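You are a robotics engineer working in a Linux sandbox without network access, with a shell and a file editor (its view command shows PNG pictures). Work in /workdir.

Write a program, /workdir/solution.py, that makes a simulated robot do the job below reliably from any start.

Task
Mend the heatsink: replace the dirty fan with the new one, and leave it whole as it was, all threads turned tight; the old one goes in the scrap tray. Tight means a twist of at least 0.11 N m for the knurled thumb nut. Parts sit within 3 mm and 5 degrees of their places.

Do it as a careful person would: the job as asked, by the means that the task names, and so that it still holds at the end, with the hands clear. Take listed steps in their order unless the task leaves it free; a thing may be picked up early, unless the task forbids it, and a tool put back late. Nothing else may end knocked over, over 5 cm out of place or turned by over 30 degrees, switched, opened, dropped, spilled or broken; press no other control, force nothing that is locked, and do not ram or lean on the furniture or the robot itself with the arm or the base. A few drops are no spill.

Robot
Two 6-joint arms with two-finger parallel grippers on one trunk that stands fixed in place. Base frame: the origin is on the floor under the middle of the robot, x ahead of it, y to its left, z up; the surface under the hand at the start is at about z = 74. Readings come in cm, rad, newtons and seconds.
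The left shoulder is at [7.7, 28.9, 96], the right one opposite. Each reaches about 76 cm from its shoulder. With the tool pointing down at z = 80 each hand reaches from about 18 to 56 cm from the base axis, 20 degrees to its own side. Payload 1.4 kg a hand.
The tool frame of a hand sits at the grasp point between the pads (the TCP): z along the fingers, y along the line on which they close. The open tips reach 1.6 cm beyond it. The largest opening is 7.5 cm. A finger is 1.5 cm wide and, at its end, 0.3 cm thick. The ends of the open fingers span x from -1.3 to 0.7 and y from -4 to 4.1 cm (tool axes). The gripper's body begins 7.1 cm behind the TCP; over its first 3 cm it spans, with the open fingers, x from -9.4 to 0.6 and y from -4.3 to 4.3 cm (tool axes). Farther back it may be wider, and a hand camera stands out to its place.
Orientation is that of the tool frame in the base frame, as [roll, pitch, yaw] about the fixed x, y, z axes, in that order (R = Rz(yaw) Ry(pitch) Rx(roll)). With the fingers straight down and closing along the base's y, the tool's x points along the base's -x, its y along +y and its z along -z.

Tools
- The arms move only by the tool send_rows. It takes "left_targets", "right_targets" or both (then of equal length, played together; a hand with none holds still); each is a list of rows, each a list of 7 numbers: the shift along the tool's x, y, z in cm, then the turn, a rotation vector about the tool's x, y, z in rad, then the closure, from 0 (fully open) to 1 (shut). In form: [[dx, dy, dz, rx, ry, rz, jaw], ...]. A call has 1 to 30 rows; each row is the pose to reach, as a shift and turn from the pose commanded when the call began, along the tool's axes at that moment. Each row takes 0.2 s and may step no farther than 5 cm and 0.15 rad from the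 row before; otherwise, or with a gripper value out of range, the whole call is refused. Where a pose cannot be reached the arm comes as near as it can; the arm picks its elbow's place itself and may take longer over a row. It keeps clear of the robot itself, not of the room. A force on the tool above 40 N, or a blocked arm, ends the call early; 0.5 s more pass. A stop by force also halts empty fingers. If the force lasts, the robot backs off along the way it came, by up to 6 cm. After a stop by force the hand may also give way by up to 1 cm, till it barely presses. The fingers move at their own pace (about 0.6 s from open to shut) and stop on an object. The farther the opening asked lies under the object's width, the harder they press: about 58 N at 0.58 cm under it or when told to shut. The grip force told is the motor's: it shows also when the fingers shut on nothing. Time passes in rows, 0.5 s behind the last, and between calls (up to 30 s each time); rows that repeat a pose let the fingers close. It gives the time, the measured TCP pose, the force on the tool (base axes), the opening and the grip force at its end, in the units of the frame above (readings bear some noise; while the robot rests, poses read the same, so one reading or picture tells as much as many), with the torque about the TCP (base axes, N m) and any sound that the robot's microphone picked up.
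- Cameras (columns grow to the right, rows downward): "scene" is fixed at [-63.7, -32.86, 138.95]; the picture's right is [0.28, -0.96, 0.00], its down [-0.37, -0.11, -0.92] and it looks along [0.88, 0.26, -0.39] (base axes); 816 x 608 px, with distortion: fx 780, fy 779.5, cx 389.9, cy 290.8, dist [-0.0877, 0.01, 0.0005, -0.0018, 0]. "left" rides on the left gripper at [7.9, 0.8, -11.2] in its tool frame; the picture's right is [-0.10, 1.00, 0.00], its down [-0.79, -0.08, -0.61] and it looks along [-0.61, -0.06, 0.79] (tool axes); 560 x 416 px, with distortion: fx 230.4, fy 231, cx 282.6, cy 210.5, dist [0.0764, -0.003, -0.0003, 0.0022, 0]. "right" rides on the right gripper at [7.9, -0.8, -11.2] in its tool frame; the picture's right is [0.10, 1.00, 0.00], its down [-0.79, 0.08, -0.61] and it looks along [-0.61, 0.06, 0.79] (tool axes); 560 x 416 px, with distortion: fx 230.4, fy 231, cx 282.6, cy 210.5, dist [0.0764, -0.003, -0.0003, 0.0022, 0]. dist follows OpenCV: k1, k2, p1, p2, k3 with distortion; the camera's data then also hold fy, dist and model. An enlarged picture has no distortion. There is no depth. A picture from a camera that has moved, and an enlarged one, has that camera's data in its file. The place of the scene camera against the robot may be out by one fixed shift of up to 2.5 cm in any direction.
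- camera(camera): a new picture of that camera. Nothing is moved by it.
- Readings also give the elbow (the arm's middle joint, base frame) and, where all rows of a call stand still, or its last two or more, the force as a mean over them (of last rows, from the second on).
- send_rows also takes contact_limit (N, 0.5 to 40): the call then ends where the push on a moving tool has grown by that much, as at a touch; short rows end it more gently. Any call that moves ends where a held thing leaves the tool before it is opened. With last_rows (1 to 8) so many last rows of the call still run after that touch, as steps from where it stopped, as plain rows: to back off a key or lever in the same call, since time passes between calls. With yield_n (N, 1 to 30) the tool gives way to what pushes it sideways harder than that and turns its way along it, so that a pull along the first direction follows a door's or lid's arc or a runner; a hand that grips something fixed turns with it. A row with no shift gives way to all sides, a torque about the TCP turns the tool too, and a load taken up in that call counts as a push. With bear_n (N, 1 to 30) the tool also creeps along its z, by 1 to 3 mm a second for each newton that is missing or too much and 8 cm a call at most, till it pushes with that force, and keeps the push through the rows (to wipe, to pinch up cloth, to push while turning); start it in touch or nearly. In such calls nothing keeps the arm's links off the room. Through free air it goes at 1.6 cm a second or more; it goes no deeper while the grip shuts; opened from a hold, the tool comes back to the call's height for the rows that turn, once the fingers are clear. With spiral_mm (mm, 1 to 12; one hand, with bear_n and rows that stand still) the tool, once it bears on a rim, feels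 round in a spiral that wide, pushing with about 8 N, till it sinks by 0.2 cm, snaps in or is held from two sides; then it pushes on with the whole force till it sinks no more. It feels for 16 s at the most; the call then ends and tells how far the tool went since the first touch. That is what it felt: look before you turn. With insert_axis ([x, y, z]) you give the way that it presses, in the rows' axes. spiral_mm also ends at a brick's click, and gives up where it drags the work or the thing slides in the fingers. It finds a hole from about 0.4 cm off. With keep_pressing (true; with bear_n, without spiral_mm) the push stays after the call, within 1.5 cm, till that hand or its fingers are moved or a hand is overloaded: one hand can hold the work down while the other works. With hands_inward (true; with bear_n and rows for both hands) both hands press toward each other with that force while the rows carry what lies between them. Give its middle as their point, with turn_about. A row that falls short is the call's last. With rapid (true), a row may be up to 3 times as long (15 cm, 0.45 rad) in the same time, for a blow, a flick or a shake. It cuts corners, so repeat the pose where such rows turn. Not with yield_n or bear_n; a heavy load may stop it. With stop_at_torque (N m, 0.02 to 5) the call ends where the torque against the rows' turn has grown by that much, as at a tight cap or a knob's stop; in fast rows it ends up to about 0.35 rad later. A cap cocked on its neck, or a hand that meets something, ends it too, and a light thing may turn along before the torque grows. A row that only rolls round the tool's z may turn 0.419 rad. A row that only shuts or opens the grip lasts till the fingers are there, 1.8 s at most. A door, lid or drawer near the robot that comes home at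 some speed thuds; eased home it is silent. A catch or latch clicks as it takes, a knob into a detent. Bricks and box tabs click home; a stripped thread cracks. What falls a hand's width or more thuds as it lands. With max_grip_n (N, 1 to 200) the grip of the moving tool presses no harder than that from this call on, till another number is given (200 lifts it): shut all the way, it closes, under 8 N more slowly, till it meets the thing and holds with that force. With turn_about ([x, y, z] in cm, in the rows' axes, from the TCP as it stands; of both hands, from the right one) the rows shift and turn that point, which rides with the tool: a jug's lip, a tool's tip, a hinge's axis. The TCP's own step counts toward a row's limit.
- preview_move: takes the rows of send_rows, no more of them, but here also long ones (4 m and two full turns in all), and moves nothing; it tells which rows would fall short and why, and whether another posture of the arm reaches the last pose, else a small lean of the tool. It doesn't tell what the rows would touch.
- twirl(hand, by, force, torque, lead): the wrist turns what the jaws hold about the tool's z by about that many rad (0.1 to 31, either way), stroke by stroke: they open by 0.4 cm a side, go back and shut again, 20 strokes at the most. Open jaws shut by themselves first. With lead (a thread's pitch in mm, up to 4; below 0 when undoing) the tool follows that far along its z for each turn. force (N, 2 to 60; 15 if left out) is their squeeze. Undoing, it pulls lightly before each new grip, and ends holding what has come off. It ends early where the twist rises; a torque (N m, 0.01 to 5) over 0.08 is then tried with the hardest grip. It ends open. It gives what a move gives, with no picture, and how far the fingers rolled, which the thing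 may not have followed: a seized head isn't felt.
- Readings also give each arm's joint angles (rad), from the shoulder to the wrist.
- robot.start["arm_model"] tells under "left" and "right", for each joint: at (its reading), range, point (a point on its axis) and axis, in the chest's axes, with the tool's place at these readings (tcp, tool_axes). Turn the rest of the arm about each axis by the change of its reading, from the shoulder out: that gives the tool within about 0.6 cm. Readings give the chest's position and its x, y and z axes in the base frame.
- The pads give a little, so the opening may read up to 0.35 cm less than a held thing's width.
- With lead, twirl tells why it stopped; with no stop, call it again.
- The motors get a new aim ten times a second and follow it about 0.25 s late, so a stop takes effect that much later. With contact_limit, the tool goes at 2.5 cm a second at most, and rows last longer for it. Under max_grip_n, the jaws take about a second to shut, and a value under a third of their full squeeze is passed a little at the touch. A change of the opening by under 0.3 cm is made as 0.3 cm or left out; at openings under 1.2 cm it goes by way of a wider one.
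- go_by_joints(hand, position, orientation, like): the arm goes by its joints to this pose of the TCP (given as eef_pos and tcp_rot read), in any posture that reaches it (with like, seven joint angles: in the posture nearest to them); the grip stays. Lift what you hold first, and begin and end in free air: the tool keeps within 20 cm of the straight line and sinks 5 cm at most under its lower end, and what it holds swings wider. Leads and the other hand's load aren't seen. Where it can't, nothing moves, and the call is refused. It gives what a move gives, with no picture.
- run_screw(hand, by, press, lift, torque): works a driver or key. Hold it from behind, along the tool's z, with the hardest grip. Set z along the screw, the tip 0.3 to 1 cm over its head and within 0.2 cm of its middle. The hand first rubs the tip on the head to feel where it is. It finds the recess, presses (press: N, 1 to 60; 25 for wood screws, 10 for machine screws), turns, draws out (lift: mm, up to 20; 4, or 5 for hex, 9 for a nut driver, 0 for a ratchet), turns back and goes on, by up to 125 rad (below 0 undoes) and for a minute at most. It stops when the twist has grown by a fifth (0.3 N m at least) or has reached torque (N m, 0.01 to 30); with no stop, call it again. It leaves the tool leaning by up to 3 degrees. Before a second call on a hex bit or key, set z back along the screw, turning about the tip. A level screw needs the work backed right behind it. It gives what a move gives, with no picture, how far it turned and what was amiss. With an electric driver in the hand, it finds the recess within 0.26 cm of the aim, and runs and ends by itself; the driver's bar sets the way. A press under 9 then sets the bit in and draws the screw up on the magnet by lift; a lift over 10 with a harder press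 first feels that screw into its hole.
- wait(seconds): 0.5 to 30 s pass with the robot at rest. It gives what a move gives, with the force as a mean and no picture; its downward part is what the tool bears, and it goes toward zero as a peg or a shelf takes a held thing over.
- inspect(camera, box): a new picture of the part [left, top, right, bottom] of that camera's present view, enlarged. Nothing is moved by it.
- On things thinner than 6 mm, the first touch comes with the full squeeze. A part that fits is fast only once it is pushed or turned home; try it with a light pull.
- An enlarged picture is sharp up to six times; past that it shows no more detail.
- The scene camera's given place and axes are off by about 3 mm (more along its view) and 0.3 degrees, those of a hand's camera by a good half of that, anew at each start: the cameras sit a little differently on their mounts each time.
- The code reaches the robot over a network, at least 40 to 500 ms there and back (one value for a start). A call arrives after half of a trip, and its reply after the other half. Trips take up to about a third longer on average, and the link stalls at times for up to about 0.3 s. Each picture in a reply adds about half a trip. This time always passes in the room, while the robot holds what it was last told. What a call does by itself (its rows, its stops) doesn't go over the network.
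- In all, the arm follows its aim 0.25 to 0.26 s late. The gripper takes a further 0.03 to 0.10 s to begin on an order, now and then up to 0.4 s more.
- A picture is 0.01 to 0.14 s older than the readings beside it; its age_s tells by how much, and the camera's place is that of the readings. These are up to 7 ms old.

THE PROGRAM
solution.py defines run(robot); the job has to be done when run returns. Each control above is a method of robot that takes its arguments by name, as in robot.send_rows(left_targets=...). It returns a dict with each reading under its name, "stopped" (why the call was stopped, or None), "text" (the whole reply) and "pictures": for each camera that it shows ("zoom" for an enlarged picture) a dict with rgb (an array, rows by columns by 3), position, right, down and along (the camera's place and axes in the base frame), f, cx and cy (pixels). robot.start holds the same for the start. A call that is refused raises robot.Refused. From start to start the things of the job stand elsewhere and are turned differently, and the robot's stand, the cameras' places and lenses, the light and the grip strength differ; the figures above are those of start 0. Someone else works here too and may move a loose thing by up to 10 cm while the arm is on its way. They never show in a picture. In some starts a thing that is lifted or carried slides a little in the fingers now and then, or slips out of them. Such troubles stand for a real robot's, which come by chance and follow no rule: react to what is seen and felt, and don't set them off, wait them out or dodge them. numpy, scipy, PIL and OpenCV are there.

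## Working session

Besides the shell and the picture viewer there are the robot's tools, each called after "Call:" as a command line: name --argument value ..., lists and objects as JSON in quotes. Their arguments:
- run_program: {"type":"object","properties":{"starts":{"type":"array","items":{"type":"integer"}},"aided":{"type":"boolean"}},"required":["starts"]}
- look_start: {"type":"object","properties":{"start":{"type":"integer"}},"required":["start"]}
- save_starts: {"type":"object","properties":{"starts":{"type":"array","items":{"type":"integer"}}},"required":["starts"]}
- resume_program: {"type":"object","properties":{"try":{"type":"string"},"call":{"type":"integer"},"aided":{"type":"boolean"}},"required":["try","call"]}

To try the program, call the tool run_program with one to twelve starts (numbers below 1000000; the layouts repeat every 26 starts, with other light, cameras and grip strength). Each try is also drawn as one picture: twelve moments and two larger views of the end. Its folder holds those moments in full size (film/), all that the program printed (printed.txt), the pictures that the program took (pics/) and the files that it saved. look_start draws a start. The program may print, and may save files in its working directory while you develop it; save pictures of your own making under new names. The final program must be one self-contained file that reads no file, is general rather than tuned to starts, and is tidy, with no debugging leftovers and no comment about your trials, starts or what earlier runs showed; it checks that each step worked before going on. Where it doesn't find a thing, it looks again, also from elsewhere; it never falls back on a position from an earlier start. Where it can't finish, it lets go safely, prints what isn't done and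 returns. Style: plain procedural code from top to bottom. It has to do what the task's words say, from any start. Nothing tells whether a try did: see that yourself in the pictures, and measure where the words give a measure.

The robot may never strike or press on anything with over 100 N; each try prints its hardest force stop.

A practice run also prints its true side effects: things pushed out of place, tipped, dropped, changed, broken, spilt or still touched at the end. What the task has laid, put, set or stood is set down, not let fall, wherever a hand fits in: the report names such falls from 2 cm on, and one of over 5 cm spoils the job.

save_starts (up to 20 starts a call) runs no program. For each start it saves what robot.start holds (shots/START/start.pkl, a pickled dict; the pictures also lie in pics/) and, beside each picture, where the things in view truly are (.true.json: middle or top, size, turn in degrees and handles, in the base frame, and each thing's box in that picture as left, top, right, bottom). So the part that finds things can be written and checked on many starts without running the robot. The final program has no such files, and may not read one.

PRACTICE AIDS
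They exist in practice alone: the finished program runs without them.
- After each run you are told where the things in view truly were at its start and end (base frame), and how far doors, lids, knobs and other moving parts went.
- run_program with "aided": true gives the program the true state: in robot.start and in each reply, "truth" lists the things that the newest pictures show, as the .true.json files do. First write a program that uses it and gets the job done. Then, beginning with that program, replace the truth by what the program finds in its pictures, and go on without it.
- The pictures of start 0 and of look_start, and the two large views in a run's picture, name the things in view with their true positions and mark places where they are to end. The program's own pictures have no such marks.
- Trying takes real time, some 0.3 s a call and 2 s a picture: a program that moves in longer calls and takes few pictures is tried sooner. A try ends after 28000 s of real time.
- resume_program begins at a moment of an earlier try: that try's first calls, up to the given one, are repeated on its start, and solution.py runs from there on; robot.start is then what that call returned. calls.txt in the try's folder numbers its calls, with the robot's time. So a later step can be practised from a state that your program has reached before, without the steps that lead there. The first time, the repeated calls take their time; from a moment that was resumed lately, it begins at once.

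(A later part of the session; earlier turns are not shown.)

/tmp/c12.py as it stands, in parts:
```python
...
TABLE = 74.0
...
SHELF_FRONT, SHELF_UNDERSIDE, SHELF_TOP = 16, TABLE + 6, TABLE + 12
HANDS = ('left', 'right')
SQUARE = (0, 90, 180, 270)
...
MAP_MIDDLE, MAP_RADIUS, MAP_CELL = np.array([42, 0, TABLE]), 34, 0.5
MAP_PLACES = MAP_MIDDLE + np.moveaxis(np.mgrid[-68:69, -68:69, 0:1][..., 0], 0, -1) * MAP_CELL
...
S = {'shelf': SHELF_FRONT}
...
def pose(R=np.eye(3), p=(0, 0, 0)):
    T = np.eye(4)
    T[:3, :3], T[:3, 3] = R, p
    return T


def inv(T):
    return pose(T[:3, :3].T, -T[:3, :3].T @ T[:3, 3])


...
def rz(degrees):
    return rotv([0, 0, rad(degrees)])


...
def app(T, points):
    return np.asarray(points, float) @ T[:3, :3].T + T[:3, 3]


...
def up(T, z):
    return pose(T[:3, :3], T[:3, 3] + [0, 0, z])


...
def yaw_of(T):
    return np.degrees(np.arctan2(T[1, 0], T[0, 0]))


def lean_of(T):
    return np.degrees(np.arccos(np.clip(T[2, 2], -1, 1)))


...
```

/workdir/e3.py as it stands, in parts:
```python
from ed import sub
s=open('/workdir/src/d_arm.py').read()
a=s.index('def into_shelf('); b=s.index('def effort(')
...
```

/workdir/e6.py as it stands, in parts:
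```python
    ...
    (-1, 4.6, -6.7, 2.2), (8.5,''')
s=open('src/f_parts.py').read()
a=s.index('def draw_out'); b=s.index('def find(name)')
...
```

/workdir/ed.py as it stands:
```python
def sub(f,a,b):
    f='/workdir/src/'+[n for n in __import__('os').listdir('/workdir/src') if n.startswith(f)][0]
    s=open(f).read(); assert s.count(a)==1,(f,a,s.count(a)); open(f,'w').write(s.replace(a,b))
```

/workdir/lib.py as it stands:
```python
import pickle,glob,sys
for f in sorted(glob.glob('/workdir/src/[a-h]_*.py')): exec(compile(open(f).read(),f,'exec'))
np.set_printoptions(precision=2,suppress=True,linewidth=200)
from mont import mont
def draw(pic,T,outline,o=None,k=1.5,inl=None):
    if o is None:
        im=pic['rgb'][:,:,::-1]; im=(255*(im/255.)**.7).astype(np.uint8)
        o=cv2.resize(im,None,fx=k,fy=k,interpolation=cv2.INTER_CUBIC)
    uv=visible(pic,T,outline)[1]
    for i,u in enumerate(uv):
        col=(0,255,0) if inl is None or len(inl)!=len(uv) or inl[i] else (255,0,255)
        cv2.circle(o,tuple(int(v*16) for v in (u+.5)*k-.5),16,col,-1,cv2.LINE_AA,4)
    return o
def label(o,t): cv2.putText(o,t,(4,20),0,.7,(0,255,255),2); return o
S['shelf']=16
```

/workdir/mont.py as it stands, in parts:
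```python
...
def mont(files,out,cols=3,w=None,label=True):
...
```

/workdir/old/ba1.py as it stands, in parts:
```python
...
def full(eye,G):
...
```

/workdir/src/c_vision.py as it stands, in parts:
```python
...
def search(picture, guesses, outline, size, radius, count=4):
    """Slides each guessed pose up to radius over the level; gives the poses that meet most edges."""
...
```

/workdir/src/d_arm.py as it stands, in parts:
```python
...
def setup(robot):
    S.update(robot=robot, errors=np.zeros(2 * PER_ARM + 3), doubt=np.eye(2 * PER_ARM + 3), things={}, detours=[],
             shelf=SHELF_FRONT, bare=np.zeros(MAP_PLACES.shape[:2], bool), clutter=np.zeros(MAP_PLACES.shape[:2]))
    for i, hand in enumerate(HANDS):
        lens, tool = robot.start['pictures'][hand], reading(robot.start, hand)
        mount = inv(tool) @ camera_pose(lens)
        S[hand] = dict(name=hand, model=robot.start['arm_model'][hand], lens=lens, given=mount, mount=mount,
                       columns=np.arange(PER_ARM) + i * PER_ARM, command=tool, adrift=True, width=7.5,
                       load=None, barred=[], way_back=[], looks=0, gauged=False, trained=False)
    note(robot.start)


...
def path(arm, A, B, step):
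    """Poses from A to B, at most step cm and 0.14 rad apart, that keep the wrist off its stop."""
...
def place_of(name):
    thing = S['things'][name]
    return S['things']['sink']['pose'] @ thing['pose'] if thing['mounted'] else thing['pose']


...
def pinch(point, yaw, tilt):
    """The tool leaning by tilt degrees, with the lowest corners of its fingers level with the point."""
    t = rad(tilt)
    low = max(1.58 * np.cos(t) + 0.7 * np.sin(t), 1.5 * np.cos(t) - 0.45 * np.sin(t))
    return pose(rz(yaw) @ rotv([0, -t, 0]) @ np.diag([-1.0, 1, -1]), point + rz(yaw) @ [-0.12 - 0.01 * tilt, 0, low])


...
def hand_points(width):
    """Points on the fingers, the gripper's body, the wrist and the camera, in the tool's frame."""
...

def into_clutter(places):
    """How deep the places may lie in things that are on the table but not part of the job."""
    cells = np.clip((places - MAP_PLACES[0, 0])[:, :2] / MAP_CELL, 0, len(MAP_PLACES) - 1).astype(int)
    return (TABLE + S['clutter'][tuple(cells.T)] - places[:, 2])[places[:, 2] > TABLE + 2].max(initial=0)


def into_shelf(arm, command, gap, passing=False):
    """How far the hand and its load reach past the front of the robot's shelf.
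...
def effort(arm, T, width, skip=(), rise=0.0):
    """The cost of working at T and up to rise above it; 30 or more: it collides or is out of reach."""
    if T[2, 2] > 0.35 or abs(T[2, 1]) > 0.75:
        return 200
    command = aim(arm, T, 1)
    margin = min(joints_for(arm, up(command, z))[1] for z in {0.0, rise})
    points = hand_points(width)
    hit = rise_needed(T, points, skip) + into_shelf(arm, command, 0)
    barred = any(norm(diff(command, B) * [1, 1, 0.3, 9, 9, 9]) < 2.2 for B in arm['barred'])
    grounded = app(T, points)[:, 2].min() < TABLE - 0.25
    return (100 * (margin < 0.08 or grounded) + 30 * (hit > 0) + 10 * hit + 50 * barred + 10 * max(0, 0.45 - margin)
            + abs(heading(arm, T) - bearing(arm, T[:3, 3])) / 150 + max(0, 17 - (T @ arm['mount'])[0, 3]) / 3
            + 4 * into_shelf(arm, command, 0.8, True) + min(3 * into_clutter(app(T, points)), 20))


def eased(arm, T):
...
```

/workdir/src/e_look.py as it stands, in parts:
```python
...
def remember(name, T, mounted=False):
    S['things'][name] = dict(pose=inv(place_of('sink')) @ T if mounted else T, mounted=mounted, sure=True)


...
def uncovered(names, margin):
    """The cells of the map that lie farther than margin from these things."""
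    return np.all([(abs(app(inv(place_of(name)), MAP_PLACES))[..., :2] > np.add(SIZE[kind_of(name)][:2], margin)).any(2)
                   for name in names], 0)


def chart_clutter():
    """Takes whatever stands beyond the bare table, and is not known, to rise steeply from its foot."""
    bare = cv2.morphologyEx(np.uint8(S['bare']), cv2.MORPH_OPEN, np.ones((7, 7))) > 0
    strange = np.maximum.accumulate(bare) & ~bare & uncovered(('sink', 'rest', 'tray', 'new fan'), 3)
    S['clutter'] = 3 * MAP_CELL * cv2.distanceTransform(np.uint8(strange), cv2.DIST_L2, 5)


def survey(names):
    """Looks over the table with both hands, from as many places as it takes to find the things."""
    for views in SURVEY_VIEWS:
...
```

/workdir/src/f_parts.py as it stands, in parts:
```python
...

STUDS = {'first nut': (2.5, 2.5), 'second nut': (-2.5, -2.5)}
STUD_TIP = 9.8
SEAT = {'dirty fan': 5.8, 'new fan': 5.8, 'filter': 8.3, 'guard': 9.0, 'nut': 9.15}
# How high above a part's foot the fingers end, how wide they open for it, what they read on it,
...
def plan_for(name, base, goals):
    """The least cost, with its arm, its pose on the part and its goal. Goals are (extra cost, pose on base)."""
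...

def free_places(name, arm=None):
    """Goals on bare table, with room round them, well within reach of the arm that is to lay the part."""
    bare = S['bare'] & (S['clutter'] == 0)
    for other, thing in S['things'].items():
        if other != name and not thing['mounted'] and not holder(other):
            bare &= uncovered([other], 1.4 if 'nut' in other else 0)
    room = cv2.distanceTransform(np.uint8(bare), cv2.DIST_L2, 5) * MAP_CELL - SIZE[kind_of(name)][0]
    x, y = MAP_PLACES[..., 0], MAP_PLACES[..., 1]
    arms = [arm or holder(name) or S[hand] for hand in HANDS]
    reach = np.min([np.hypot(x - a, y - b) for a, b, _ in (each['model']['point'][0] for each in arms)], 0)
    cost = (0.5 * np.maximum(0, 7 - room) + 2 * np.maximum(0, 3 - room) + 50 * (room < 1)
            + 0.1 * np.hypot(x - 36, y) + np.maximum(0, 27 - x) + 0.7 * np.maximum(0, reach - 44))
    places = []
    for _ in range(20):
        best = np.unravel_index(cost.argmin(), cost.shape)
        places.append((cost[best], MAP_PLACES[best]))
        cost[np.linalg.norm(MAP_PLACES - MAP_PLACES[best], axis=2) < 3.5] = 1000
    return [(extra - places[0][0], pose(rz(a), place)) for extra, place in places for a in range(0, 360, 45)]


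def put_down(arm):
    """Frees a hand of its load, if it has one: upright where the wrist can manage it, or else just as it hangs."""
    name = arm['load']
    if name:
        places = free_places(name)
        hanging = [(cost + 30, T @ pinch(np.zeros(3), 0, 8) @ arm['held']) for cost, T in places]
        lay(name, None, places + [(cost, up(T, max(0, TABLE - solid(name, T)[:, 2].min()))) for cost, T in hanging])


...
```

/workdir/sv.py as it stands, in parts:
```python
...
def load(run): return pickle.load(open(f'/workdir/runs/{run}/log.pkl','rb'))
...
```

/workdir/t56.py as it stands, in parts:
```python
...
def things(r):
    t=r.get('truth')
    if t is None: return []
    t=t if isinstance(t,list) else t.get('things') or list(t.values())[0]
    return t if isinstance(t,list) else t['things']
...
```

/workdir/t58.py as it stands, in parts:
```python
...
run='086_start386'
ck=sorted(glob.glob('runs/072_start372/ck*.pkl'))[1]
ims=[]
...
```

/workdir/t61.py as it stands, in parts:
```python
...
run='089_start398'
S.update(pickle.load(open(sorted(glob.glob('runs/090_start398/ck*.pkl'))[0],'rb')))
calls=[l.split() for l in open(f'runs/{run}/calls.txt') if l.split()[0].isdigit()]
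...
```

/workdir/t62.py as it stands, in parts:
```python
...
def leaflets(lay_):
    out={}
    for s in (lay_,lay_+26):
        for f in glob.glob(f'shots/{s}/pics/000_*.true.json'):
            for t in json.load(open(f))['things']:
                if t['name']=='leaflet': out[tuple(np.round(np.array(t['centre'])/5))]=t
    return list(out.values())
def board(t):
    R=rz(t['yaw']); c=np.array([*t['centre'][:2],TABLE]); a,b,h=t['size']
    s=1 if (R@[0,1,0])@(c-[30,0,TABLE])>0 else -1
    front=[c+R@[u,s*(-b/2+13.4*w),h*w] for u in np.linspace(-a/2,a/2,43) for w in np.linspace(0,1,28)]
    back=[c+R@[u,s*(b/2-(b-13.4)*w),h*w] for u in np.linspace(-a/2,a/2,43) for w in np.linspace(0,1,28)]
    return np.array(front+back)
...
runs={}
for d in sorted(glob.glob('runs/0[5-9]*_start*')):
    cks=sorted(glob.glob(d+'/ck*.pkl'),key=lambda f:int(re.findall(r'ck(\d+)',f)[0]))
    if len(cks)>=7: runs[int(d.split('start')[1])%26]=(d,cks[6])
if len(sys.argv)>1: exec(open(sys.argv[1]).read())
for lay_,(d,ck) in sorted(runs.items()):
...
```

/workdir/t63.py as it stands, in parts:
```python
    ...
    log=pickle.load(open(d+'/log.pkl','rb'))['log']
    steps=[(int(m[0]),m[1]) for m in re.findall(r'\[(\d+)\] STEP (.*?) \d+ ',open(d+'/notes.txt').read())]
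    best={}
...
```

```bash
cd /workdir; cat > vA.py <<'E'
src=open('src/f_parts.py').read()
src=src[src.index('def free_places'):src.index('def put_down')]
src=src.replace("    x, y = MAP","    apart = cv2.distanceTransform(np.uint8(S['clutter'] < 6), cv2.DIST_L2, 5) * MAP_CELL\n    x, y = MAP")
src=src.replace("+ 50 * (room < 1)","+ 50 * (room < 1) + 0.8 * np.maximum(0, 16 - apart)")
exec(src)
E
timeout 550 python3 t62.py vA.py; grep -n "free_places" src/*.py; sed -n 276,303p src/f_parts.py; sed -n 358,380p src/f_parts.py
```

```text
 0 1 r  10.8 at (34,-34) clear  2.1 way  2.6 regrasp  2.2 cost  0.5 | r   0.9 at (34,-34) clear  2.2 way  7.7 regrasp  2.2 cost  0.5
 3 1 r   8.1 at (46,-18) clear 11.1 way 11.6 regrasp 12.0 cost  0.4 | r   0.3 at (50,-18) clear  9.4 way 14.2 regrasp  9.4 cost  0.4
 5 1 r   0.5 at (52,-15) clear  5.3 way  5.5 regrasp  5.3 cost  0.4 | r   0.2 at (52,-15) clear  5.3 way 10.5 regrasp  5.3 cost  0.4
 8 1 r   0.6 at (45,-34) clear  4.3 way  2.0 regrasp  4.3 cost  0.5 | r   0.4 at (45,-34) clear  4.3 way  1.5 regrasp  4.3 cost  0.5
12 1 l   6.9 at (54, 28) clear 22.6 way 22.2 regrasp 24.0 cost  0.4 | r   0.5 at (32,-34) clear  9.0 way 14.0 regrasp  9.0 cost  0.5
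13 1 l   2.3 at (24,-20) clear 24.2 way 24.5 regrasp 19.4 cost  2.3 | r   3.5 at (56,-18) clear  7.6 way 12.5 regrasp  7.6 cost  0.7
15 1 r   0.7 at (56,-34) clear  1.4 way  1.8 regrasp  1.4 cost  0.6 | r   0.4 at (56,-34) clear  1.4 way  6.7 regrasp  1.4 cost  0.6
16 1 r   3.2 at (32,-34) clear  9.5 way  9.1 regrasp 10.2 cost  0.5 | r   0.4 at (32,-34) clear 10.2 way 15.0 regrasp 10.2 cost  0.5
21 1 r  16.6 at (52, -6) clear  2.9 way  3.3 regrasp  2.9 cost  1.2 | r   9.0 at (52, -6) clear  2.5 way  7.9 regrasp  2.9 cost  1.2
23 1 r   0.6 at (52,-28) clear  5.7 way  5.9 regrasp  5.7 cost  0.6 | r   0.3 at (52,-28) clear  5.7 way 10.9 regrasp  5.7 cost  0.6
24 1 r   1.7 at (50,-26) clear  6.3 way  6.8 regrasp  6.8 cost  0.5 | r   0.3 at (50,-26) clear  6.8 way 12.0 regrasp  6.8 cost  0.5
25 1 r   4.4 at (35,-34) clear  6.0 way  6.4 regrasp  6.9 cost  0.6 | r   0.3 at (50,-19) clear  6.0 way 11.1 regrasp  6.0 cost  0.4
src/f_parts.py:215:    lay(name, None, [(cost + abs(yaw_of(inv(place_of('sink')) @ T)) / 15, T) for cost, T in free_places(name)])
src/f_parts.py:248:def free_places(name, arm=None):
src/f_parts.py:272:        places = free_places(name)
src/f_parts.py:292:        now, places = place_of(name), free_places(name)
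src/f_parts.py:313:    places, grasps = free_places(name, taker), []
src/f_parts.py:368:    if holder(name)['held'][2, 2] > -0.7 and plan_for(name, None, free_places(name))[0] >= 30:
src/f_parts.py:370:    lay(name, None, [(cost, T if 'fan' in name else up(T, 0.6)) for cost, T in free_places(name)])

def stand_nut(name):
    """Stands a nut on the table. One that has fallen over is tipped up by quarter turns, and is
    first laid elsewhere or pointed another way if no hand can tip it where it is."""
    def next_grasp(T):
        best = 100
        for cost, grasp in grasps_on_fallen_nut(LYING):
            if cost < best:
                best = min(best, *(cost + effort(S[hand], T @ grasp, 3.6, (name,), 3.5) for hand in HANDS))
        return best

    def plan_from(T):
        remember(name, T)
        return plan_for(name, None, goals)[0]

    for _ in range(5):
        now, places = place_of(name), free_places(name)
        goals = places + [(cost + 10 + next_grasp(T @ LYING), T @ LYING) for cost, T in places[:80] if not stands(now)]
        if not stands(now) and not lies(now):
            goals += [(cost + 20, T @ HEAD_DOWN) for cost, T in places[:80] if norm(diff(T, now)[:2]) > 3]
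            if not holder(name):
                remember(name, min((now @ spin(a) for a in range(0, 360, 30)), key=plan_from))
        lay(name, None, goals)
        if stands(place_of(name)):
            return
    raise RuntimeError('the %s cannot be stood up' % name)




def stand(name):
    """Sets a part down on the table the right way up."""
    if kind_of(name) == 'nut':
        return stand_nut(name)
    if not holder(name):
        use(S['left'])
        use(S['right'])
        fetch(name, None, [(0, up(place_of(name), 8))])
    if holder(name)['held'][2, 2] > -0.7 and plan_for(name, None, free_places(name))[0] >= 30:
        hand_over(name)
    lay(name, None, [(cost, T if 'fan' in name else up(T, 0.6)) for cost, T in free_places(name)])


def find_upright(name):
    find(name)
    if not stands(place_of(name)):
        stand(name)


def set_aside(name, place):
    """Lays a part on the parts rest or, if it has fallen and cannot go there at once, on the table."""
```

```bash
cd /workdir; cat > t64.py <<'E'
# lay-down places of the nuts and the fan under variants of free_places
exec(open('t62.py').read().split('if len(sys.argv)>1')[0])
base=open('src/f_parts.py').read(); base=base[base.index('def free_places'):base.index('def put_down')]
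def variant(k,far,edge):
    s=base.replace("    x, y = MAP","    apart = cv2.distanceTransform(np.uint8(S['clutter'] < 6), cv2.DIST_L2, 5) * MAP_CELL\n    x, y = MAP")
    s=s.replace("+ 50 * (room < 1)",f"+ 50 * (room < 1) + {k} * np.maximum(0, {far} - apart) + {edge} * np.maximum(0, abs(y) - 28)")
    exec(s,globals())
V=eval(sys.argv[1]); pts=hand_points(7.5); npts=hand_points(3.6)
runs[8]=('runs/072_start372',None)
res={v:[] for v in V}
for lay_,(d,_) in sorted(runs.items()):
    if len(sys.argv)>2 and lay_%2!=int(sys.argv[2]): continue
    cks=sorted(glob.glob(d+'/ck*.pkl'),key=lambda f:int(re.findall(r'ck(\d+)',f)[0]))
    L=leaflets(lay_); tree=cKDTree(np.vstack([board(t) for t in L])) if L else None
    notes=open(d+'/notes.txt').read()
    for v in V:
        variant(*v); out=[]
        S.clear(); S.update(pickle.load(open(cks[6],'rb'))); chart_clutter(); S.setdefault('shelf',16)
        late=dict(S['things']); S['things']=pickle.load(open(cks[1],'rb'))['things']
        for h in HANDS: S[h]['barred']=[]
        for name in ('first nut','second nut','new fan'):
            if name=='new fan':
                for n in ('guard','filter','dirty fan'): S['things'][n]=late[n]
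                arm=S['right']; arm['held']=inv(pinch(np.array([0,0,.9]),0,8))
                remember(name,place_of('sink')@pose(p=(0,0,11)))
            else:
                arm=S[re.search(r'plan %s \S+ (\w+)'%name,notes)[1]]; arm['held']=inv(pinch(np.array([0,0,1.05]),0,13))
                remember(name,up(place_of(name),3))
            arm['load']=name; goals=free_places(name)
            if name=='new fan': goals=[(cost+abs(yaw_of(inv(place_of('sink'))@T))/15,T) for cost,T in goals]
            p=plan_for(name,None,goals)
            if len(p)<2: out.append('none'); arm['load']=None; continue
            _,arm,grasp,goal=p; T=goal@grasp; start=place_of(name)@grasp; P=pts if 'fan' in name else npts
            c=min(tree.query(app(X,P))[0].min() for X in [T]+path(arm,start,up(T,3),1.5)) if L else np.nan
            arm['load']=None; remember(name,goal)
            bare=S['bare']&(S['clutter']==0)
            for o,t in S['things'].items():
                if o!=name and not t['mounted']: bare=bare&uncovered([o],0)
            room=(cv2.distanceTransform(np.uint8(bare),cv2.DIST_L2,5)*MAP_CELL)[tuple(np.round((goal[:2,3]-MAP_PLACES[0,0,:2])/MAP_CELL).astype(int))]
            out.append('%s %4.1f (%2.0f,%3.0f) room %4.1f clear %4.1f'%(arm['name'][0],p[0],*goal[:2,3],room,c))
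        print('%2d'%lay_,'%-14s'%str(v),' | '.join(out),flush=True)
E
(timeout 560 python3 t64.py "[(0,16,0),(0.5,16,0.3),(1.0,15,0.5)]" 0 > o0.txt 2>&1 &  timeout 560 python3 t64.py "[(0,16,0),(0.5,16,0.3),(1.0,15,0.5)]" 1 > o1.txt 2>&1; wait); sort -s -n -k1,1 o0.txt o1.txt
```

```text
 0 (0, 16, 0)     r  0.1 (30,  6) room  3.9 clear 32.7 | r  0.1 (46,-12) room  5.3 clear 13.3 | r  0.2 (49,-21) room  6.2 clear  2.6
 0 (0.5, 16, 0.3) r  0.1 (30,  6) room  3.9 clear 32.7 | r  0.1 (46,-12) room  5.3 clear 13.3 | r  0.2 (49,-20) room  6.1 clear  2.9
 0 (1.0, 15, 0.5) r  0.1 (30,  6) room  3.9 clear 32.7 | r  0.1 (46,-12) room  5.3 clear 13.3 | r  1.6 (49,-20) room  6.1 clear  2.9
 1 (0, 16, 0)     l  0.1 (34, 10) room  3.9 clear  nan | l  0.0 (38,  2) room  3.2 clear  nan | r  0.3 (46,-29) room 10.0 clear  nan
 1 (0.5, 16, 0.3) l  0.1 (34, 10) room  3.9 clear  nan | l  0.0 (38,  2) room  3.2 clear  nan | r  0.3 (46,-28) room  9.6 clear  nan
 1 (1.0, 15, 0.5) l  0.1 (34, 10) room  3.9 clear  nan | l  0.0 (38,  2) room  3.2 clear  nan | r  0.3 (46,-28) room  9.1 clear  nan
 2 (0, 16, 0)     l  0.1 (34, 10) room  4.3 clear  nan | l  0.1 (46, 22) room  4.2 clear  nan | r  0.3 (50,-28) room 10.0 clear  nan
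 2 (0.5, 16, 0.3) l  0.1 (34, 10) room  4.3 clear  nan | l  0.1 (46, 22) room  4.2 clear  nan | r  0.3 (50,-28) room 10.0 clear  nan
 2 (1.0, 15, 0.5) l  0.1 (34, 10) room  4.3 clear  nan | l  0.1 (46, 22) room  4.2 clear  nan | r  0.3 (50,-28) room 10.0 clear  nan
 3 (0, 16, 0)     r  0.0 (28, -4) room  4.2 clear 31.8 | r  0.0 (34,  2) room  3.5 clear 28.1 | r  0.2 (50,-18) room  6.0 clear  9.0
 3 (0.5, 16, 0.3) r  0.0 (28, -4) room  4.2 clear 31.8 | r  0.0 (34,  2) room  3.5 clear 28.1 | r  0.2 (50,-18) room  6.0 clear  9.4
 3 (1.0, 15, 0.5) r  0.0 (28, -4) room  4.2 clear 31.8 | r  0.0 (34,  2) room  3.5 clear 28.1 | r  0.2 (49,-18) room  5.4 clear 10.1
 4 (0, 16, 0)     r  0.1 (40, -6) room  3.9 clear  nan | r  0.1 (34,-12) room  4.0 clear  nan | r  0.3 (54,-26) room  6.0 clear  nan
 4 (0.5, 16, 0.3) r  0.1 (40, -6) room  3.9 clear  nan | r  0.1 (34,-12) room  4.0 clear  nan | r  0.3 (54,-26) room  6.0 clear  nan
 4 (1.0, 15, 0.5) r  0.1 (40, -6) room  3.9 clear  nan | r  0.1 (34,-12) room  4.0 clear  nan | r  0.3 (54,-26) room  6.0 clear  nan
 5 (0, 16, 0)     l  0.3 (32,  1) room  3.9 clear 26.8 | r  0.0 (40,-34) room  5.7 clear  1.0 | r  0.2 (52,-16) room  6.0 clear  4.9
 5 (0.5, 16, 0.3) l  0.3 (32,  1) room  3.9 clear 26.8 | r  0.0 (36,  6) room  3.5 clear 23.6 | r  0.2 (52,-16) room  6.0 clear  4.9
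 5 (1.0, 15, 0.5) l  0.3 (32,  1) room  3.9 clear 26.8 | r  0.0 (36,  6) room  3.5 clear 23.6 | r  0.2 (52,-15) room  6.0 clear  5.3
 6 (0, 16, 0)     l  0.3 (28,  3) room  3.5 clear  nan | r  0.1 (47,-14) room  7.0 clear  nan | r  0.4 (44,-34) room  7.3 clear  nan
 6 (0.5, 16, 0.3) l  0.3 (28,  3) room  3.5 clear  nan | r  0.1 (46,-12) room  4.6 clear  nan | r  0.4 (32,-34) room  6.0 clear  nan
 6 (1.0, 15, 0.5) l  0.3 (28,  3) room  3.5 clear  nan | r  0.1 (46,-12) room  5.3 clear  nan | r  0.4 (32,-34) room  6.0 clear  nan
 7 (0, 16, 0)     r  0.1 (48,-16) room  7.4 clear  nan | r  0.1 (30,  5) room  3.5 clear  nan | r  0.4 (32,-34) room  5.4 clear  nan
 7 (0.5, 16, 0.3) r  0.1 (46,-12) room  3.9 clear  nan | r  0.1 (30,  5) room  3.5 clear  nan | r  0.3 (48,-20) room  5.8 clear  nan
 7 (1.0, 15, 0.5) r  0.1 (46,-12) room  4.6 clear  nan | r  0.1 (30,  5) room  3.5 clear  nan | r  0.8 (32,-34) room  5.4 clear  nan
 8 (0, 16, 0)     l  0.3 (30,  6) room  3.5 clear 26.3 | r  0.0 (50,-30) room  8.1 clear  0.4 | r  0.4 (40,-34) room  8.6 clear  3.8
 8 (0.5, 16, 0.3) l  0.3 (30,  6) room  3.5 clear 26.3 | r  0.0 (35,-28) room  5.1 clear  9.1 | r  0.4 (46,-34) room  9.3 clear  0.3
 8 (1.0, 15, 0.5) l  0.3 (30,  6) room  3.5 clear 26.3 | r  0.0 (35,-28) room  5.1 clear  9.1 | r  0.4 (46,-32) room  8.0 clear  0.5
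 9 (0, 16, 0)     r  0.0 (34, -5) room  3.9 clear  nan | r  0.0 (38, -0) room  3.5 clear  nan | r  0.2 (52,-22) room  5.6 clear  nan
 9 (0.5, 16, 0.3) r  0.0 (34, -5) room  3.9 clear  nan | r  0.0 (38, -0) room  3.5 clear  nan | r  0.2 (52,-22) room  5.6 clear  nan
 9 (1.0, 15, 0.5) r  0.0 (34, -5) room  3.9 clear  nan | r  0.0 (38, -0) room  3.5 clear  nan | r  0.2 (49,-22) room  4.2 clear  nan
10 (0, 16, 0)     l  0.1 (27, -7) room  3.8 clear  nan | l  0.5 (34, 10) room  3.5 clear  nan | r  0.4 (41,-30) room  7.2 clear  nan
10 (0.5, 16, 0.3) l  0.1 (27, -7) room  3.8 clear  nan | l  0.5 (34, 10) room  3.5 clear  nan | r  0.3 (39,-27) room  5.9 clear  nan
10 (1.0, 15, 0.5) l  0.1 (27, -7) room  3.8 clear  nan | l  0.5 (34, 10) room  3.5 clear  nan | r  0.3 (38,-25) room  5.3 clear  nan
11 (0, 16, 0)     r  0.1 (40, -4) room  3.5 clear  nan | r  0.1 (36, -8) room  2.8 clear  nan | r  0.3 (55,-26) room  6.0 clear  nan
11 (0.5, 16, 0.3) r  0.1 (40, -4) room  3.5 clear  nan | r  0.1 (36, -8) room  2.8 clear  nan | r  0.3 (55,-26) room  6.0 clear  nan
11 (1.0, 15, 0.5) r  0.1 (40, -4) room  3.5 clear  nan | r  0.1 (36, -8) room  2.8 clear  nan | r  0.3 (55,-26) room  6.0 clear  nan
12 (0, 16, 0)     r  0.1 (48,-15) room  7.3 clear  5.9 | r  0.0 (42,-34) room  6.9 clear  3.4 | r  0.5 (34,-34) room  5.8 clear  8.1
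12 (0.5, 16, 0.3) r  0.1 (44,-14) room  4.0 clear 11.9 | r  0.2 (29,  3) room  3.3 clear 24.9 | r  0.5 (34,-34) room  5.8 clear  8.1
12 (1.0, 15, 0.5) r  0.1 (44,-14) room  5.0 clear  8.3 | r  0.2 (29,  3) room  3.3 clear 24.9 | r  0.5 (34,-34) room  5.8 clear  8.1
13 (0, 16, 0)     r  0.0 (36, -2) room  3.5 clear 29.8 | r  0.1 (50,-22) room  4.6 clear  8.6 | r  2.0 (54,-28) room  4.4 clear  1.5
13 (0.5, 16, 0.3) r  0.0 (36, -2) room  3.5 clear 29.8 | r  0.0 (32, -6) room  3.0 clear 25.0 | r  0.3 (52,-22) room  6.0 clear  6.8
13 (1.0, 15, 0.5) r  0.0 (36, -2) room  3.5 clear 29.8 | r  0.0 (32, -6) room  3.0 clear 25.0 | r  0.3 (52,-22) room  6.0 clear  6.8
14 (0, 16, 0)     l  0.0 (32, -0) room  4.9 clear  nan | l  0.0 (30,  6) room  3.8 clear  nan | r  0.4 (42,-33) room 10.0 clear  nan
14 (0.5, 16, 0.3) l  0.0 (32, -0) room  4.9 clear  nan | l  0.0 (30,  6) room  3.8 clear  nan | r  0.3 (38,-28) room  6.2 clear  nan
14 (1.0, 15, 0.5) l  0.0 (32, -0) room  4.9 clear  nan | l  0.0 (30,  6) room  3.8 clear  nan | r  0.3 (38,-28) room  6.2 clear  nan
15 (0, 16, 0)     r  0.0 (50,-30) room  4.2 clear  7.8 | r  0.1 (42, -4) room  2.8 clear 23.7 | r  2.5 (57,-34) room  5.5 clear  0.4
15 (0.5, 16, 0.3) r  0.1 (42, -4) room  2.8 clear 27.7 | r  0.0 (50,-30) room  3.9 clear  8.2 | r  2.1 (58,-28) room  6.2 clear  3.6
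15 (1.0, 15, 0.5) r  0.1 (42, -4) room  2.8 clear 27.7 | r  0.0 (50,-29) room  3.9 clear  8.1 | r  5.4 (58,-28) room  6.3 clear  2.4
16 (0, 16, 0)     r  0.1 (47,-14) room  7.7 clear  7.2 | r  0.1 (29,  5) room  3.9 clear 26.9 | r  0.3 (49,-22) room  6.0 clear  1.8
16 (0.5, 16, 0.3) r  0.1 (29,  5) room  3.9 clear 30.3 | r  0.1 (44,-12) room  4.2 clear 13.1 | r  0.4 (32,-34) room  6.0 clear 10.2
16 (1.0, 15, 0.5) r  0.1 (29,  5) room  3.9 clear 30.3 | r  0.1 (45,-12) room  5.3 clear 12.0 | r  0.4 (32,-34) room  6.0 clear 10.2
17 (0, 16, 0)     l  0.3 (33,  2) room  3.6 clear  nan | r  0.4 (27,-14) room  4.0 clear  nan | r  0.4 (48,-34) room  6.1 clear  nan
17 (0.5, 16, 0.3) l  0.3 (33,  2) room  3.6 clear  nan | r  0.4 (27,-14) room  4.0 clear  nan | r  0.4 (41,-34) room  5.8 clear  nan
17 (1.0, 15, 0.5) l  0.3 (33,  2) room  3.6 clear  nan | r  0.4 (27,-14) room  4.0 clear  nan | r  0.4 (41,-34) room  5.8 clear  nan
20 (0, 16, 0)     r  0.0 (38, -2) room  3.9 clear  nan | r  0.0 (32, -9) room  4.0 clear  nan | r  0.3 (52,-24) room  6.0 clear  nan
20 (0.5, 16, 0.3) r  0.0 (38, -2) room  3.9 clear  nan | r  0.0 (32, -9) room  4.0 clear  nan | r  0.3 (52,-23) room  6.0 clear  nan
20 (1.0, 15, 0.5) r  0.0 (38, -2) room  3.9 clear  nan | r  0.0 (32, -9) room  4.0 clear  nan | r  0.3 (52,-23) room  6.0 clear  nan
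21 (0, 16, 0)     l  0.2 (37, 12) room  3.6 clear 24.5 | r  0.1 (46,-12) room  6.0 clear  4.8 | r  9.0 (52, -6) room  6.0 clear  2.5
21 (0.5, 16, 0.3) l  0.2 (37, 12) room  3.6 clear 24.5 | r  0.1 (30,  6) room  3.5 clear 21.0 | r  0.2 (46,-12) room  6.0 clear  2.9
21 (1.0, 15, 0.5) l  0.2 (37, 12) room  3.6 clear 24.5 | r  0.1 (30,  6) room  3.5 clear 21.0 | r  0.2 (46,-12) room  6.0 clear  2.9
22 (0, 16, 0)     l  0.0 (29,  4) room  4.9 clear  nan | l  0.0 (32, -2) room  3.9 clear  nan | r  0.4 (42,-34) room  9.7 clear  nan
22 (0.5, 16, 0.3) l  0.0 (29,  4) room  4.9 clear  nan | l  0.0 (32, -2) room  3.9 clear  nan | r  0.3 (39,-28) room  6.0 clear  nan
22 (1.0, 15, 0.5) l  0.0 (29,  4) room  4.9 clear  nan | l  0.0 (32, -2) room  3.9 clear  nan | r  0.3 (39,-28) room  6.0 clear  nan
23 (0, 16, 0)     r  0.1 (40, -4) room  3.9 clear 26.4 | r  0.1 (36, -9) room  3.6 clear 23.2 | r  0.3 (52,-28) room  6.0 clear  5.7
23 (0.5, 16, 0.3) r  0.1 (40, -4) room  3.9 clear 26.4 | r  0.1 (36, -9) room  3.6 clear 23.2 | r  0.3 (52,-28) room  6.0 clear  5.7
23 (1.0, 15, 0.5) r  0.1 (40, -4) room  3.9 clear 26.4 | r  0.1 (36, -9) room  3.6 clear 23.2 | r  0.3 (52,-28) room  6.0 clear  5.7
24 (0, 16, 0)     r  0.0 (37, -2) room  3.5 clear 28.4 | r  0.0 (33, -6) room  3.5 clear 24.7 | r  0.3 (50,-26) room  6.0 clear  6.8
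24 (0.5, 16, 0.3) r  0.0 (37, -2) room  3.5 clear 28.4 | r  0.0 (33, -6) room  3.5 clear 24.7 | r  0.3 (50,-26) room  6.0 clear  6.8
24 (1.0, 15, 0.5) r  0.0 (37, -2) room  3.5 clear 28.4 | r  0.0 (33, -6) room  3.5 clear 24.7 | r  0.3 (50,-26) room  6.0 clear  6.8
25 (0, 16, 0)     l  0.2 (27, -6) room  4.5 clear 28.3 | r  0.0 (30,-12) room  4.2 clear 24.7 | r  0.3 (50,-19) room  6.0 clear  6.0
25 (0.5, 16, 0.3) l  0.2 (27, -6) room  4.5 clear 28.3 | r  0.0 (30,-12) room  4.2 clear 24.7 | r  0.3 (50,-19) room  6.0 clear  6.0
25 (1.0, 15, 0.5) l  0.2 (27, -6) room  4.5 clear 28.3 | r  0.0 (30,-12) room  4.2 clear 24.7 | r  0.3 (50,-19) room  6.0 clear  6.0
```

```bash
cd /workdir; grep -n "effort(" src/*.py | cut -c1-190; cat ed.py; cp -r src old/src_ctx16b; python3 - <<'E'
from ed import sub
sub('d',"""             shelf=SHELF_FRONT, bare=np.zeros(MAP_PLACES.shape[:2], bool), clutter=np.zeros(MAP_PLACES.shape[:2]))
""","""             shelf=SHELF_FRONT, bare=np.zeros(MAP_PLACES.shape[:2], bool), clutter=np.zeros(MAP_PLACES.shape[:2]),
             leeway=np.full(MAP_PLACES.shape[:2], 99.0))
""")
sub('d','''def into_clutter(places):
    """How deep the places may lie in things that are on the table but not part of the job."""
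    cells = np.clip((places - MAP_PLACES[0, 0])[:, :2] / MAP_CELL, 0, len(MAP_PLACES) - 1).astype(int)
    return (TABLE + S['clutter'][tuple(cells.T)] - places[:, 2])[places[:, 2] > TABLE + 2].max(initial=0)
''','''def cells_of(places):
    return tuple(np.clip((places - MAP_PLACES[0, 0])[:, :2] / MAP_CELL, 0, len(MAP_PLACES) - 1).astype(int).T)


def into_clutter(places):
    """How deep the places may lie in things that are on the table but not part of the job."""
    return (TABLE + S['clutter'][cells_of(places)] - places[:, 2])[places[:, 2] > TABLE + 2].max(initial=0)


def near_clutter(places):
    """By how much the low ones among the places come nearer than 5 cm to the foot of such things."""
    return (5 - S['leeway'][cells_of(places)])[places[:, 2] < TABLE + 18].max(initial=0)
''')
sub('d',"""            + 4 * into_shelf(arm, command, 0.8, True) + min(3 * into_clutter(app(T, points)), 20))
""","""            + 4 * into_shelf(arm, command, 0.8, True) + min(3 * into_clutter(app(T, points)), 20)
            + 0.5 * ('sink' not in skip) * near_clutter(app(T, points)))
""")
sub('e','''    """Takes whatever stands beyond the bare table, and is not known, to rise steeply from its foot."""
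''','''    """Takes whatever stands beyond the bare table, and is not known, to rise steeply from its foot,
    and notes how far each place lies from the bulky ones among these things."""
''')
sub('e',"""    S['clutter'] = 3 * MAP_CELL * cv2.distanceTransform(np.uint8(strange), cv2.DIST_L2, 5)
""","""    S['clutter'] = 3 * MAP_CELL * cv2.distanceTransform(np.uint8(strange), cv2.DIST_L2, 5)
    joined = cv2.morphologyEx(np.uint8(strange), cv2.MORPH_CLOSE, np.ones((7, 7)))
    bulky = cv2.morphologyEx(joined, cv2.MORPH_OPEN, np.ones((7, 7)))
    S['leeway'] = MAP_CELL * cv2.distanceTransform(1 - bulky, cv2.DIST_L2, 5)
""")
sub('f','''    """Goals on bare table, with room round them, well within reach of the arm that is to lay the part."""
''','''    """Goals on bare table, with room round them, away from clutter and from the edge of the map,
    and well within reach of the arm that is to lay the part."""
''')
sub('f',"""            + 0.1 * np.hypot(x - 36, y) +""","""            + 0.5 * np.maximum(0, 14 - S['leeway']) + 0.15 * np.maximum(0, abs(y) - 28)
            + 0.1 * np.hypot(x - 36, y) +""")
E
cat > t65.py <<'E'
# old against new planning: places, clearances, and the plans for the rest and the tray
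exec(open('t62.py').read().split('if len(sys.argv)>1')[0])
new=dict(free_places=free_places,effort=effort)
def part(f,a,b): s=open('old/src_ctx16b/'+f).read(); return s[s.index('def '+a):s.index('def '+b)]
exec(part('f_parts.py','free_places','put_down')); exec(part('d_arm.py','effort','eased'))
V=dict(old=dict(free_places=free_places,effort=effort),new=new)
pts=hand_points(7.5); npts=hand_points(3.6); runs[8]=('runs/072_start372',None); runs[34]=('runs/090_start398',None)
for lay_,(d,_) in sorted(runs.items()):
    if lay_%2!=int(sys.argv[1]): continue
    cks=sorted(glob.glob(d+'/ck*.pkl'),key=lambda f:int(re.findall(r'ck(\d+)',f)[0]))
    L=leaflets(lay_%26); tree=cKDTree(np.vstack([board(t) for t in L])) if L else None
    notes=open(d+'/notes.txt').read()
    def clear(Xs,P): return min(tree.query(app(X,P))[0].min() for X in Xs) if L else np.nan
    for v in V:
        globals().update(V[v]); out=[]
        S.clear(); S.update(pickle.load(open(cks[6],'rb'))); chart_clutter(); S.setdefault('shelf',16)
        late=dict(S['things']); S['things']=pickle.load(open(cks[1],'rb'))['things']
        for h in HANDS: S[h]['barred']=[]
        for name in ('first nut','second nut','new fan'):
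            if name=='new fan':
                for n,b,z in (('guard','rest',(0,4,1.)),('filter','rest',(0,-4,1.2)),('dirty fan','tray',(0,0,.4))):
                    p=plan_for(n,b,[(0,pose(rz(a),z)) for a in SQUARE]); out.append('%s%d/%.1f'%(p[1]['name'][0],180-lean_of(p[2]),p[0])); S['things'][n]=late[n]
                arm=S['right']; arm['held']=inv(pinch(np.array([0,0,.9]),0,8))
                remember(name,place_of('sink')@pose(p=(0,0,11)))
            else:
                arm=S[re.search(r'plan %s \S+ (\w+)'%name,notes)[1]]; arm['held']=inv(pinch(np.array([0,0,1.05]),0,13))
                remember(name,up(place_of(name),3))
            arm['load']=name; goals=free_places(name)
            if name=='new fan': goals=[(cost+abs(yaw_of(inv(place_of('sink'))@T))/15,T) for cost,T in goals]
            p=plan_for(name,None,goals)
            if len(p)<2: out.append('none'); arm['load']=None; continue
            _,arm,grasp,goal=p; T=goal@grasp; start=place_of(name)@grasp; P=pts if 'fan' in name else npts
            c=clear([T]+path(arm,start,up(T,3),1.5),P); arm['load']=None; remember(name,goal)
            out.append('%s(%2.0f,%3.0f) %4.1f'%(arm['name'][0],*goal[:2,3],c))
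        q=plan_for(name,'sink',[(20*(a!=0),pose(rz(a),(0,0,5.8))) for a in SQUARE])
        out.append('regrasp %s%d/%.1f %4.1f'%(q[1]['name'][0],180-lean_of(q[2]),q[0],clear([goal@q[2]]+path(q[1],up(goal@q[2],3),place_of('sink')@up(q[3],6)@q[2],1.5),pts)))
        print('%2d'%lay_,v,' | '.join(out),flush=True)
E
(timeout 560 python3 t65.py 0 > o0.txt 2>&1 &  timeout 560 python3 t65.py 1 > o1.txt 2>&1; wait); sort -s -n -k1,1 o0.txt o1.txt
```

```text
src/d_arm.py:282:def effort(arm, T, width, skip=(), rise=0.0):
src/e_look.py:193:        view = next((T for T in views if effort(arm, T, 7.5) < 3), None)
src/f_parts.py:67:        grasps = [(cost + 0.5 * (not S[hand]['trained']) + effort(S[hand], part @ grasp, width, skip, rise),
src/f_parts.py:74:                there = effort(arm, on_base(base, goal) @ grasp, width, (name, base), rise)
src/f_parts.py:284:                best = min(best, *(cost + effort(S[hand], T @ grasp, 3.6, (name,), 3.5) for hand in HANDS))
src/f_parts.py:307:        return effort(arm, T, 7.5) + effort(arm, T @ STAND_OFF, 7.5)
src/f_parts.py:316:        laying = min(cost + effort(taker, T @ low, 7.5, (name,), 3) for cost, T in places)
src/f_parts.py:417:        return extra + effort(arm, T, 7.5) + (not arm['trained']) + max(0, 24 - eye[0]) / 2 + 3 * hidden
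src/g_nuts.py:25:        return sum(effort(arm, nut_grip(arm, name, 0, a), 3.6, ('sink',), 3) for a in (-span, 0, span)) - span / 5
src/g_nuts.py:141:        return effort(arm, place_of('sink') @ facing_to(turn) @ inv(arm['held']), 3.6, ('sink',), 2) < 30
def sub(f,a,b):
    f='/workdir/src/'+[n for n in __import__('os').listdir('/workdir/src') if n.startswith(f)][0]
    s=open(f).read(); assert s.count(a)==1,(f,a,s.count(a)); open(f,'w').write(s.replace(a,b))
 0 old r(30,  6) 32.7 | r(46,-12) 13.3 | r7/0.3 | r7/0.3 | l7/1.0 | r(49,-21)  2.6 | regrasp r7/2.6  2.6
 0 new r(30,  6) 32.7 | r(46,-12) 13.3 | r7/0.3 | r7/0.3 | l7/1.0 | r(49,-20)  2.9 | regrasp r7/2.5  2.9
 1 old l(34, 10)  nan | l(38,  2)  nan | l7/0.3 | l24/1.4 | l24/1.3 | r(46,-29)  nan | regrasp r30/2.2  nan
 1 new l(34, 10)  nan | l(38,  2)  nan | l7/0.3 | l24/1.4 | l24/1.3 | r(46,-29)  nan | regrasp r30/2.2  nan
 2 old l(34, 10)  nan | l(46, 22)  nan | l7/0.5 | l30/2.1 | l24/1.3 | r(50,-28)  nan | regrasp r30/2.2  nan
 2 new l(34, 10)  nan | l(46, 22)  nan | l7/0.5 | l30/2.1 | l24/1.3 | r(50,-28)  nan | regrasp r30/2.2  nan
 3 old r(28, -4) 31.8 | r(34,  2) 28.1 | r7/0.4 | r7/0.6 | l16/0.5 | r(50,-18)  9.0 | regrasp r7/0.4  9.0
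 3 new r(28, -4) 31.8 | r(34,  2) 28.1 | r7/0.4 | r7/0.6 | l16/0.5 | r(50,-18)  9.4 | regrasp r7/0.4  9.4
 4 old r(40, -6)  nan | r(34,-12)  nan | r7/0.6 | r7/0.6 | l37/1.9 | r(54,-26)  nan | regrasp r7/1.3  nan
 4 new r(40, -6)  nan | r(34,-12)  nan | r7/0.6 | r7/0.6 | l37/1.9 | r(54,-26)  nan | regrasp r7/1.3  nan
 5 old l(32,  1) 26.8 | r(49,-15)  9.0 | r7/0.3 | r37/2.2 | l16/0.7 | r(40,-34)  1.6 | regrasp r7/3.0  1.6
 5 new l(32,  1) 26.8 | r(36,  6) 23.6 | r7/0.3 | r37/2.2 | l16/0.7 | r(52,-15)  5.3 | regrasp r7/1.8  5.3
 6 old l(28,  3)  nan | r(47,-14)  nan | r7/0.3 | r7/0.8 | l7/0.5 | r(32,-34)  nan | regrasp r7/0.5  nan
 6 new l(28,  3)  nan | r(46,-12)  nan | r7/0.3 | r7/0.8 | l7/0.5 | r(32,-34)  nan | regrasp r7/0.5  nan
 7 old r(48,-16)  nan | r(30,  5)  nan | r7/0.3 | r16/0.9 | l7/0.3 | r(32,-34)  nan | regrasp r16/1.8  nan
 7 new r(46,-12)  nan | r(30,  5)  nan | r7/0.3 | r16/0.9 | l7/0.3 | r(32,-34)  nan | regrasp r16/1.8  nan
 8 old l(30,  6) 26.3 | r(39,-34)  6.0 | r7/0.3 | l30/1.5 | l7/0.4 | r(48,-34)  0.1 | regrasp r16/0.8  0.4
 8 new l(30,  6) 26.3 | r(44,-33)  2.9 | r7/0.3 | l30/1.5 | l7/0.4 | r(36,-30)  6.8 | regrasp r16/0.7  7.9
 9 old r(34, -5)  nan | r(38, -0)  nan | r7/0.5 | r7/1.6 | l24/1.1 | r(52,-22)  nan | regrasp r7/3.0  nan
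 9 new r(34, -5)  nan | r(38, -0)  nan | r7/0.5 | r7/1.6 | l24/1.1 | r(52,-22)  nan | regrasp r7/3.0  nan
10 old l(27, -7)  nan | l(34, 10)  nan | l7/0.3 | r16/1.3 | l16/0.7 | r(38,-26)  nan | regrasp r24/1.3  nan
10 new l(27, -7)  nan | l(34, 10)  nan | l7/0.3 | r16/1.3 | l16/0.7 | r(39,-27)  nan | regrasp r24/1.7  nan
11 old r(40, -4)  nan | r(36, -8)  nan | r7/0.5 | r7/0.6 | l37/1.9 | r(55,-26)  nan | regrasp r7/0.8  nan
11 new r(40, -4)  nan | r(36, -8)  nan | r7/0.5 | r7/0.6 | l37/1.9 | r(55,-26)  nan | regrasp r7/0.8  nan
12 old r(48,-15)  8.1 | r(29,  3) 24.9 | r7/0.3 | r7/0.7 | l7/0.3 | r(34,-34)  8.1 | regrasp r7/0.5  8.1
12 new r(44,-14) 11.5 | r(29,  3) 24.9 | r7/0.3 | r7/0.7 | l7/0.3 | r(34,-34)  8.1 | regrasp r7/0.5  8.1
13 old r(36, -2) 29.8 | r(50,-22) 10.2 | r7/0.5 | r16/1.5 | l30/1.5 | r(54,-18)  9.2 | regrasp r7/0.4  9.2
13 new r(36, -2) 29.8 | r(32, -6) 25.0 | r7/0.5 | r16/1.5 | l30/1.5 | r(52,-22)  6.8 | regrasp r7/0.9  6.8
14 old l(32, -0)  nan | l(30,  6)  nan | l7/0.3 | l37/2.1 | l16/0.7 | r(42,-33)  nan | regrasp r24/1.8  nan
14 new l(32, -0)  nan | l(30,  6)  nan | l7/0.3 | l37/2.1 | l16/0.7 | r(45,-32)  nan | regrasp r24/1.8  nan
15 old r(50,-30)  7.8 | r(42, -4) 23.7 | r7/0.6 | r7/0.5 | l37/3.0 | r(57,-34)  0.4 | regrasp r16/3.4  0.4
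15 new r(50,-30)  7.8 | r(42, -4) 23.7 | r7/0.6 | r7/0.5 | l37/3.0 | r(57,-34)  0.4 | regrasp r16/3.4  0.4
16 old r(47,-14)  9.6 | r(29,  5) 26.9 | r7/0.3 | r7/0.4 | l7/0.8 | r(32,-34) 10.2 | regrasp r7/0.5 10.2
16 new r(29,  5) 30.3 | r(44,-12) 12.7 | r7/0.3 | r7/0.4 | l7/0.8 | r(32,-34) 10.2 | regrasp r7/0.5 10.2
17 old l(33,  2)  nan | r(27,-14)  nan | r7/0.3 | r24/1.4 | l16/0.7 | r(41,-34)  nan | regrasp r16/0.8  nan
17 new l(33,  2)  nan | r(27,-14)  nan | r7/0.3 | r24/1.4 | l16/0.7 | r(41,-34)  nan | regrasp r16/0.8  nan
20 old r(38, -2)  nan | r(32, -9)  nan | r7/0.5 | r24/1.5 | l30/1.5 | r(52,-24)  nan | regrasp r7/1.6  nan
20 new r(38, -2)  nan | r(32, -9)  nan | r7/0.5 | r24/1.5 | l30/1.5 | r(52,-23)  nan | regrasp r7/1.4  nan
21 old l(37, 12) 24.5 | r(30,  6) 21.0 | r7/0.2 | r7/0.8 | l7/0.3 | r(46,-12)  2.9 | regrasp r7/2.8  2.9
21 new l(37, 12) 24.5 | r(30,  6) 21.0 | r7/0.2 | r7/0.8 | l7/0.3 | r(46,-12)  2.9 | regrasp r7/2.8  2.9
22 old l(29,  4)  nan | l(32, -2)  nan | l7/0.3 | l30/1.5 | l16/0.7 | r(40,-28)  nan | regrasp r24/1.7  nan
22 new l(29,  4)  nan | l(32, -2)  nan | l7/0.3 | l30/1.5 | l16/0.7 | r(39,-28)  nan | regrasp r24/1.7  nan
23 old r(40, -4) 26.4 | r(36, -9) 23.2 | r7/0.6 | r7/0.5 | l37/1.9 | r(52,-28)  5.7 | regrasp r7/2.5  5.7
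23 new r(40, -4) 26.4 | r(36, -9) 23.2 | r7/0.6 | r7/0.5 | l37/1.9 | r(52,-28)  5.7 | regrasp r7/2.5  5.7
24 old r(37, -2) 28.4 | r(33, -6) 24.7 | r7/0.5 | r7/0.5 | l24/1.3 | r(50,-26)  6.8 | regrasp r7/0.9  6.8
24 new r(37, -2) 28.4 | r(33, -6) 24.7 | r7/0.5 | r7/0.5 | l24/1.3 | r(50,-26)  6.8 | regrasp r7/0.9  6.8
25 old l(27, -6) 28.3 | r(30,-12) 24.7 | r7/0.4 | r24/1.4 | l16/0.5 | r(50,-19)  6.0 | regrasp r7/1.3  6.0
25 new l(27, -6) 28.3 | r(30,-12) 24.7 | r7/0.4 | r24/1.4 | l16/0.5 | r(50,-19)  6.0 | regrasp r7/1.3  6.0
34 old l(30,  6) 26.2 | r(38,-34)  6.2 | r7/0.3 | r16/0.9 | l7/0.4 | r(50,-32)  0.3 | regrasp r30/2.1  0.5
34 new l(30,  6) 26.2 | r(38,-33)  6.3 | r7/0.3 | r16/0.9 | l7/0.4 | r(50,-34)  0.3 | regrasp r16/1.6  0.5
```

```bash
cd /workdir; cat > t66.py <<'E'
exec(open('t62.py').read().split('if len(sys.argv)>1')[0])
ims=[]; K=4
def px(p): return (int((34-p[1])/.5*K),int((76-p[0])/.5*K))
for d in ('090_start398','072_start372','068_start346','072_start379','071_start364','059_start333'):
    cks=sorted(glob.glob('runs/'+d+'/ck*.pkl'),key=lambda f:int(re.findall(r'ck(\d+)',f)[0]))
    S.clear(); S.update(pickle.load(open(cks[1],'rb'))); chart_clutter()
    im=np.zeros(S['bare'].shape+(3,),np.uint8); im[S['bare']]=(150,150,150); im[S['clutter']>0]=(0,0,120); im[S['leeway']==0,0]=255
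    im=cv2.resize(np.ascontiguousarray(im[::-1,::-1]),None,fx=K,fy=K,interpolation=0)
    for t in leaflets(int(d.split('start')[1])%26):
        cs=[np.array(t['centre'])+rz(t['yaw'])@[a*t['size'][0]/2,b*t['size'][1]/2,0] for a,b in((1,1),(1,-1),(-1,-1),(-1,1))]
        cv2.polylines(im,[np.array([px(c) for c in cs])],True,(0,255,255))
    ims.append(label(im,d))
mont(ims,'m1.png',3)
E
python3 t66.py
```

```text
(no output)
```

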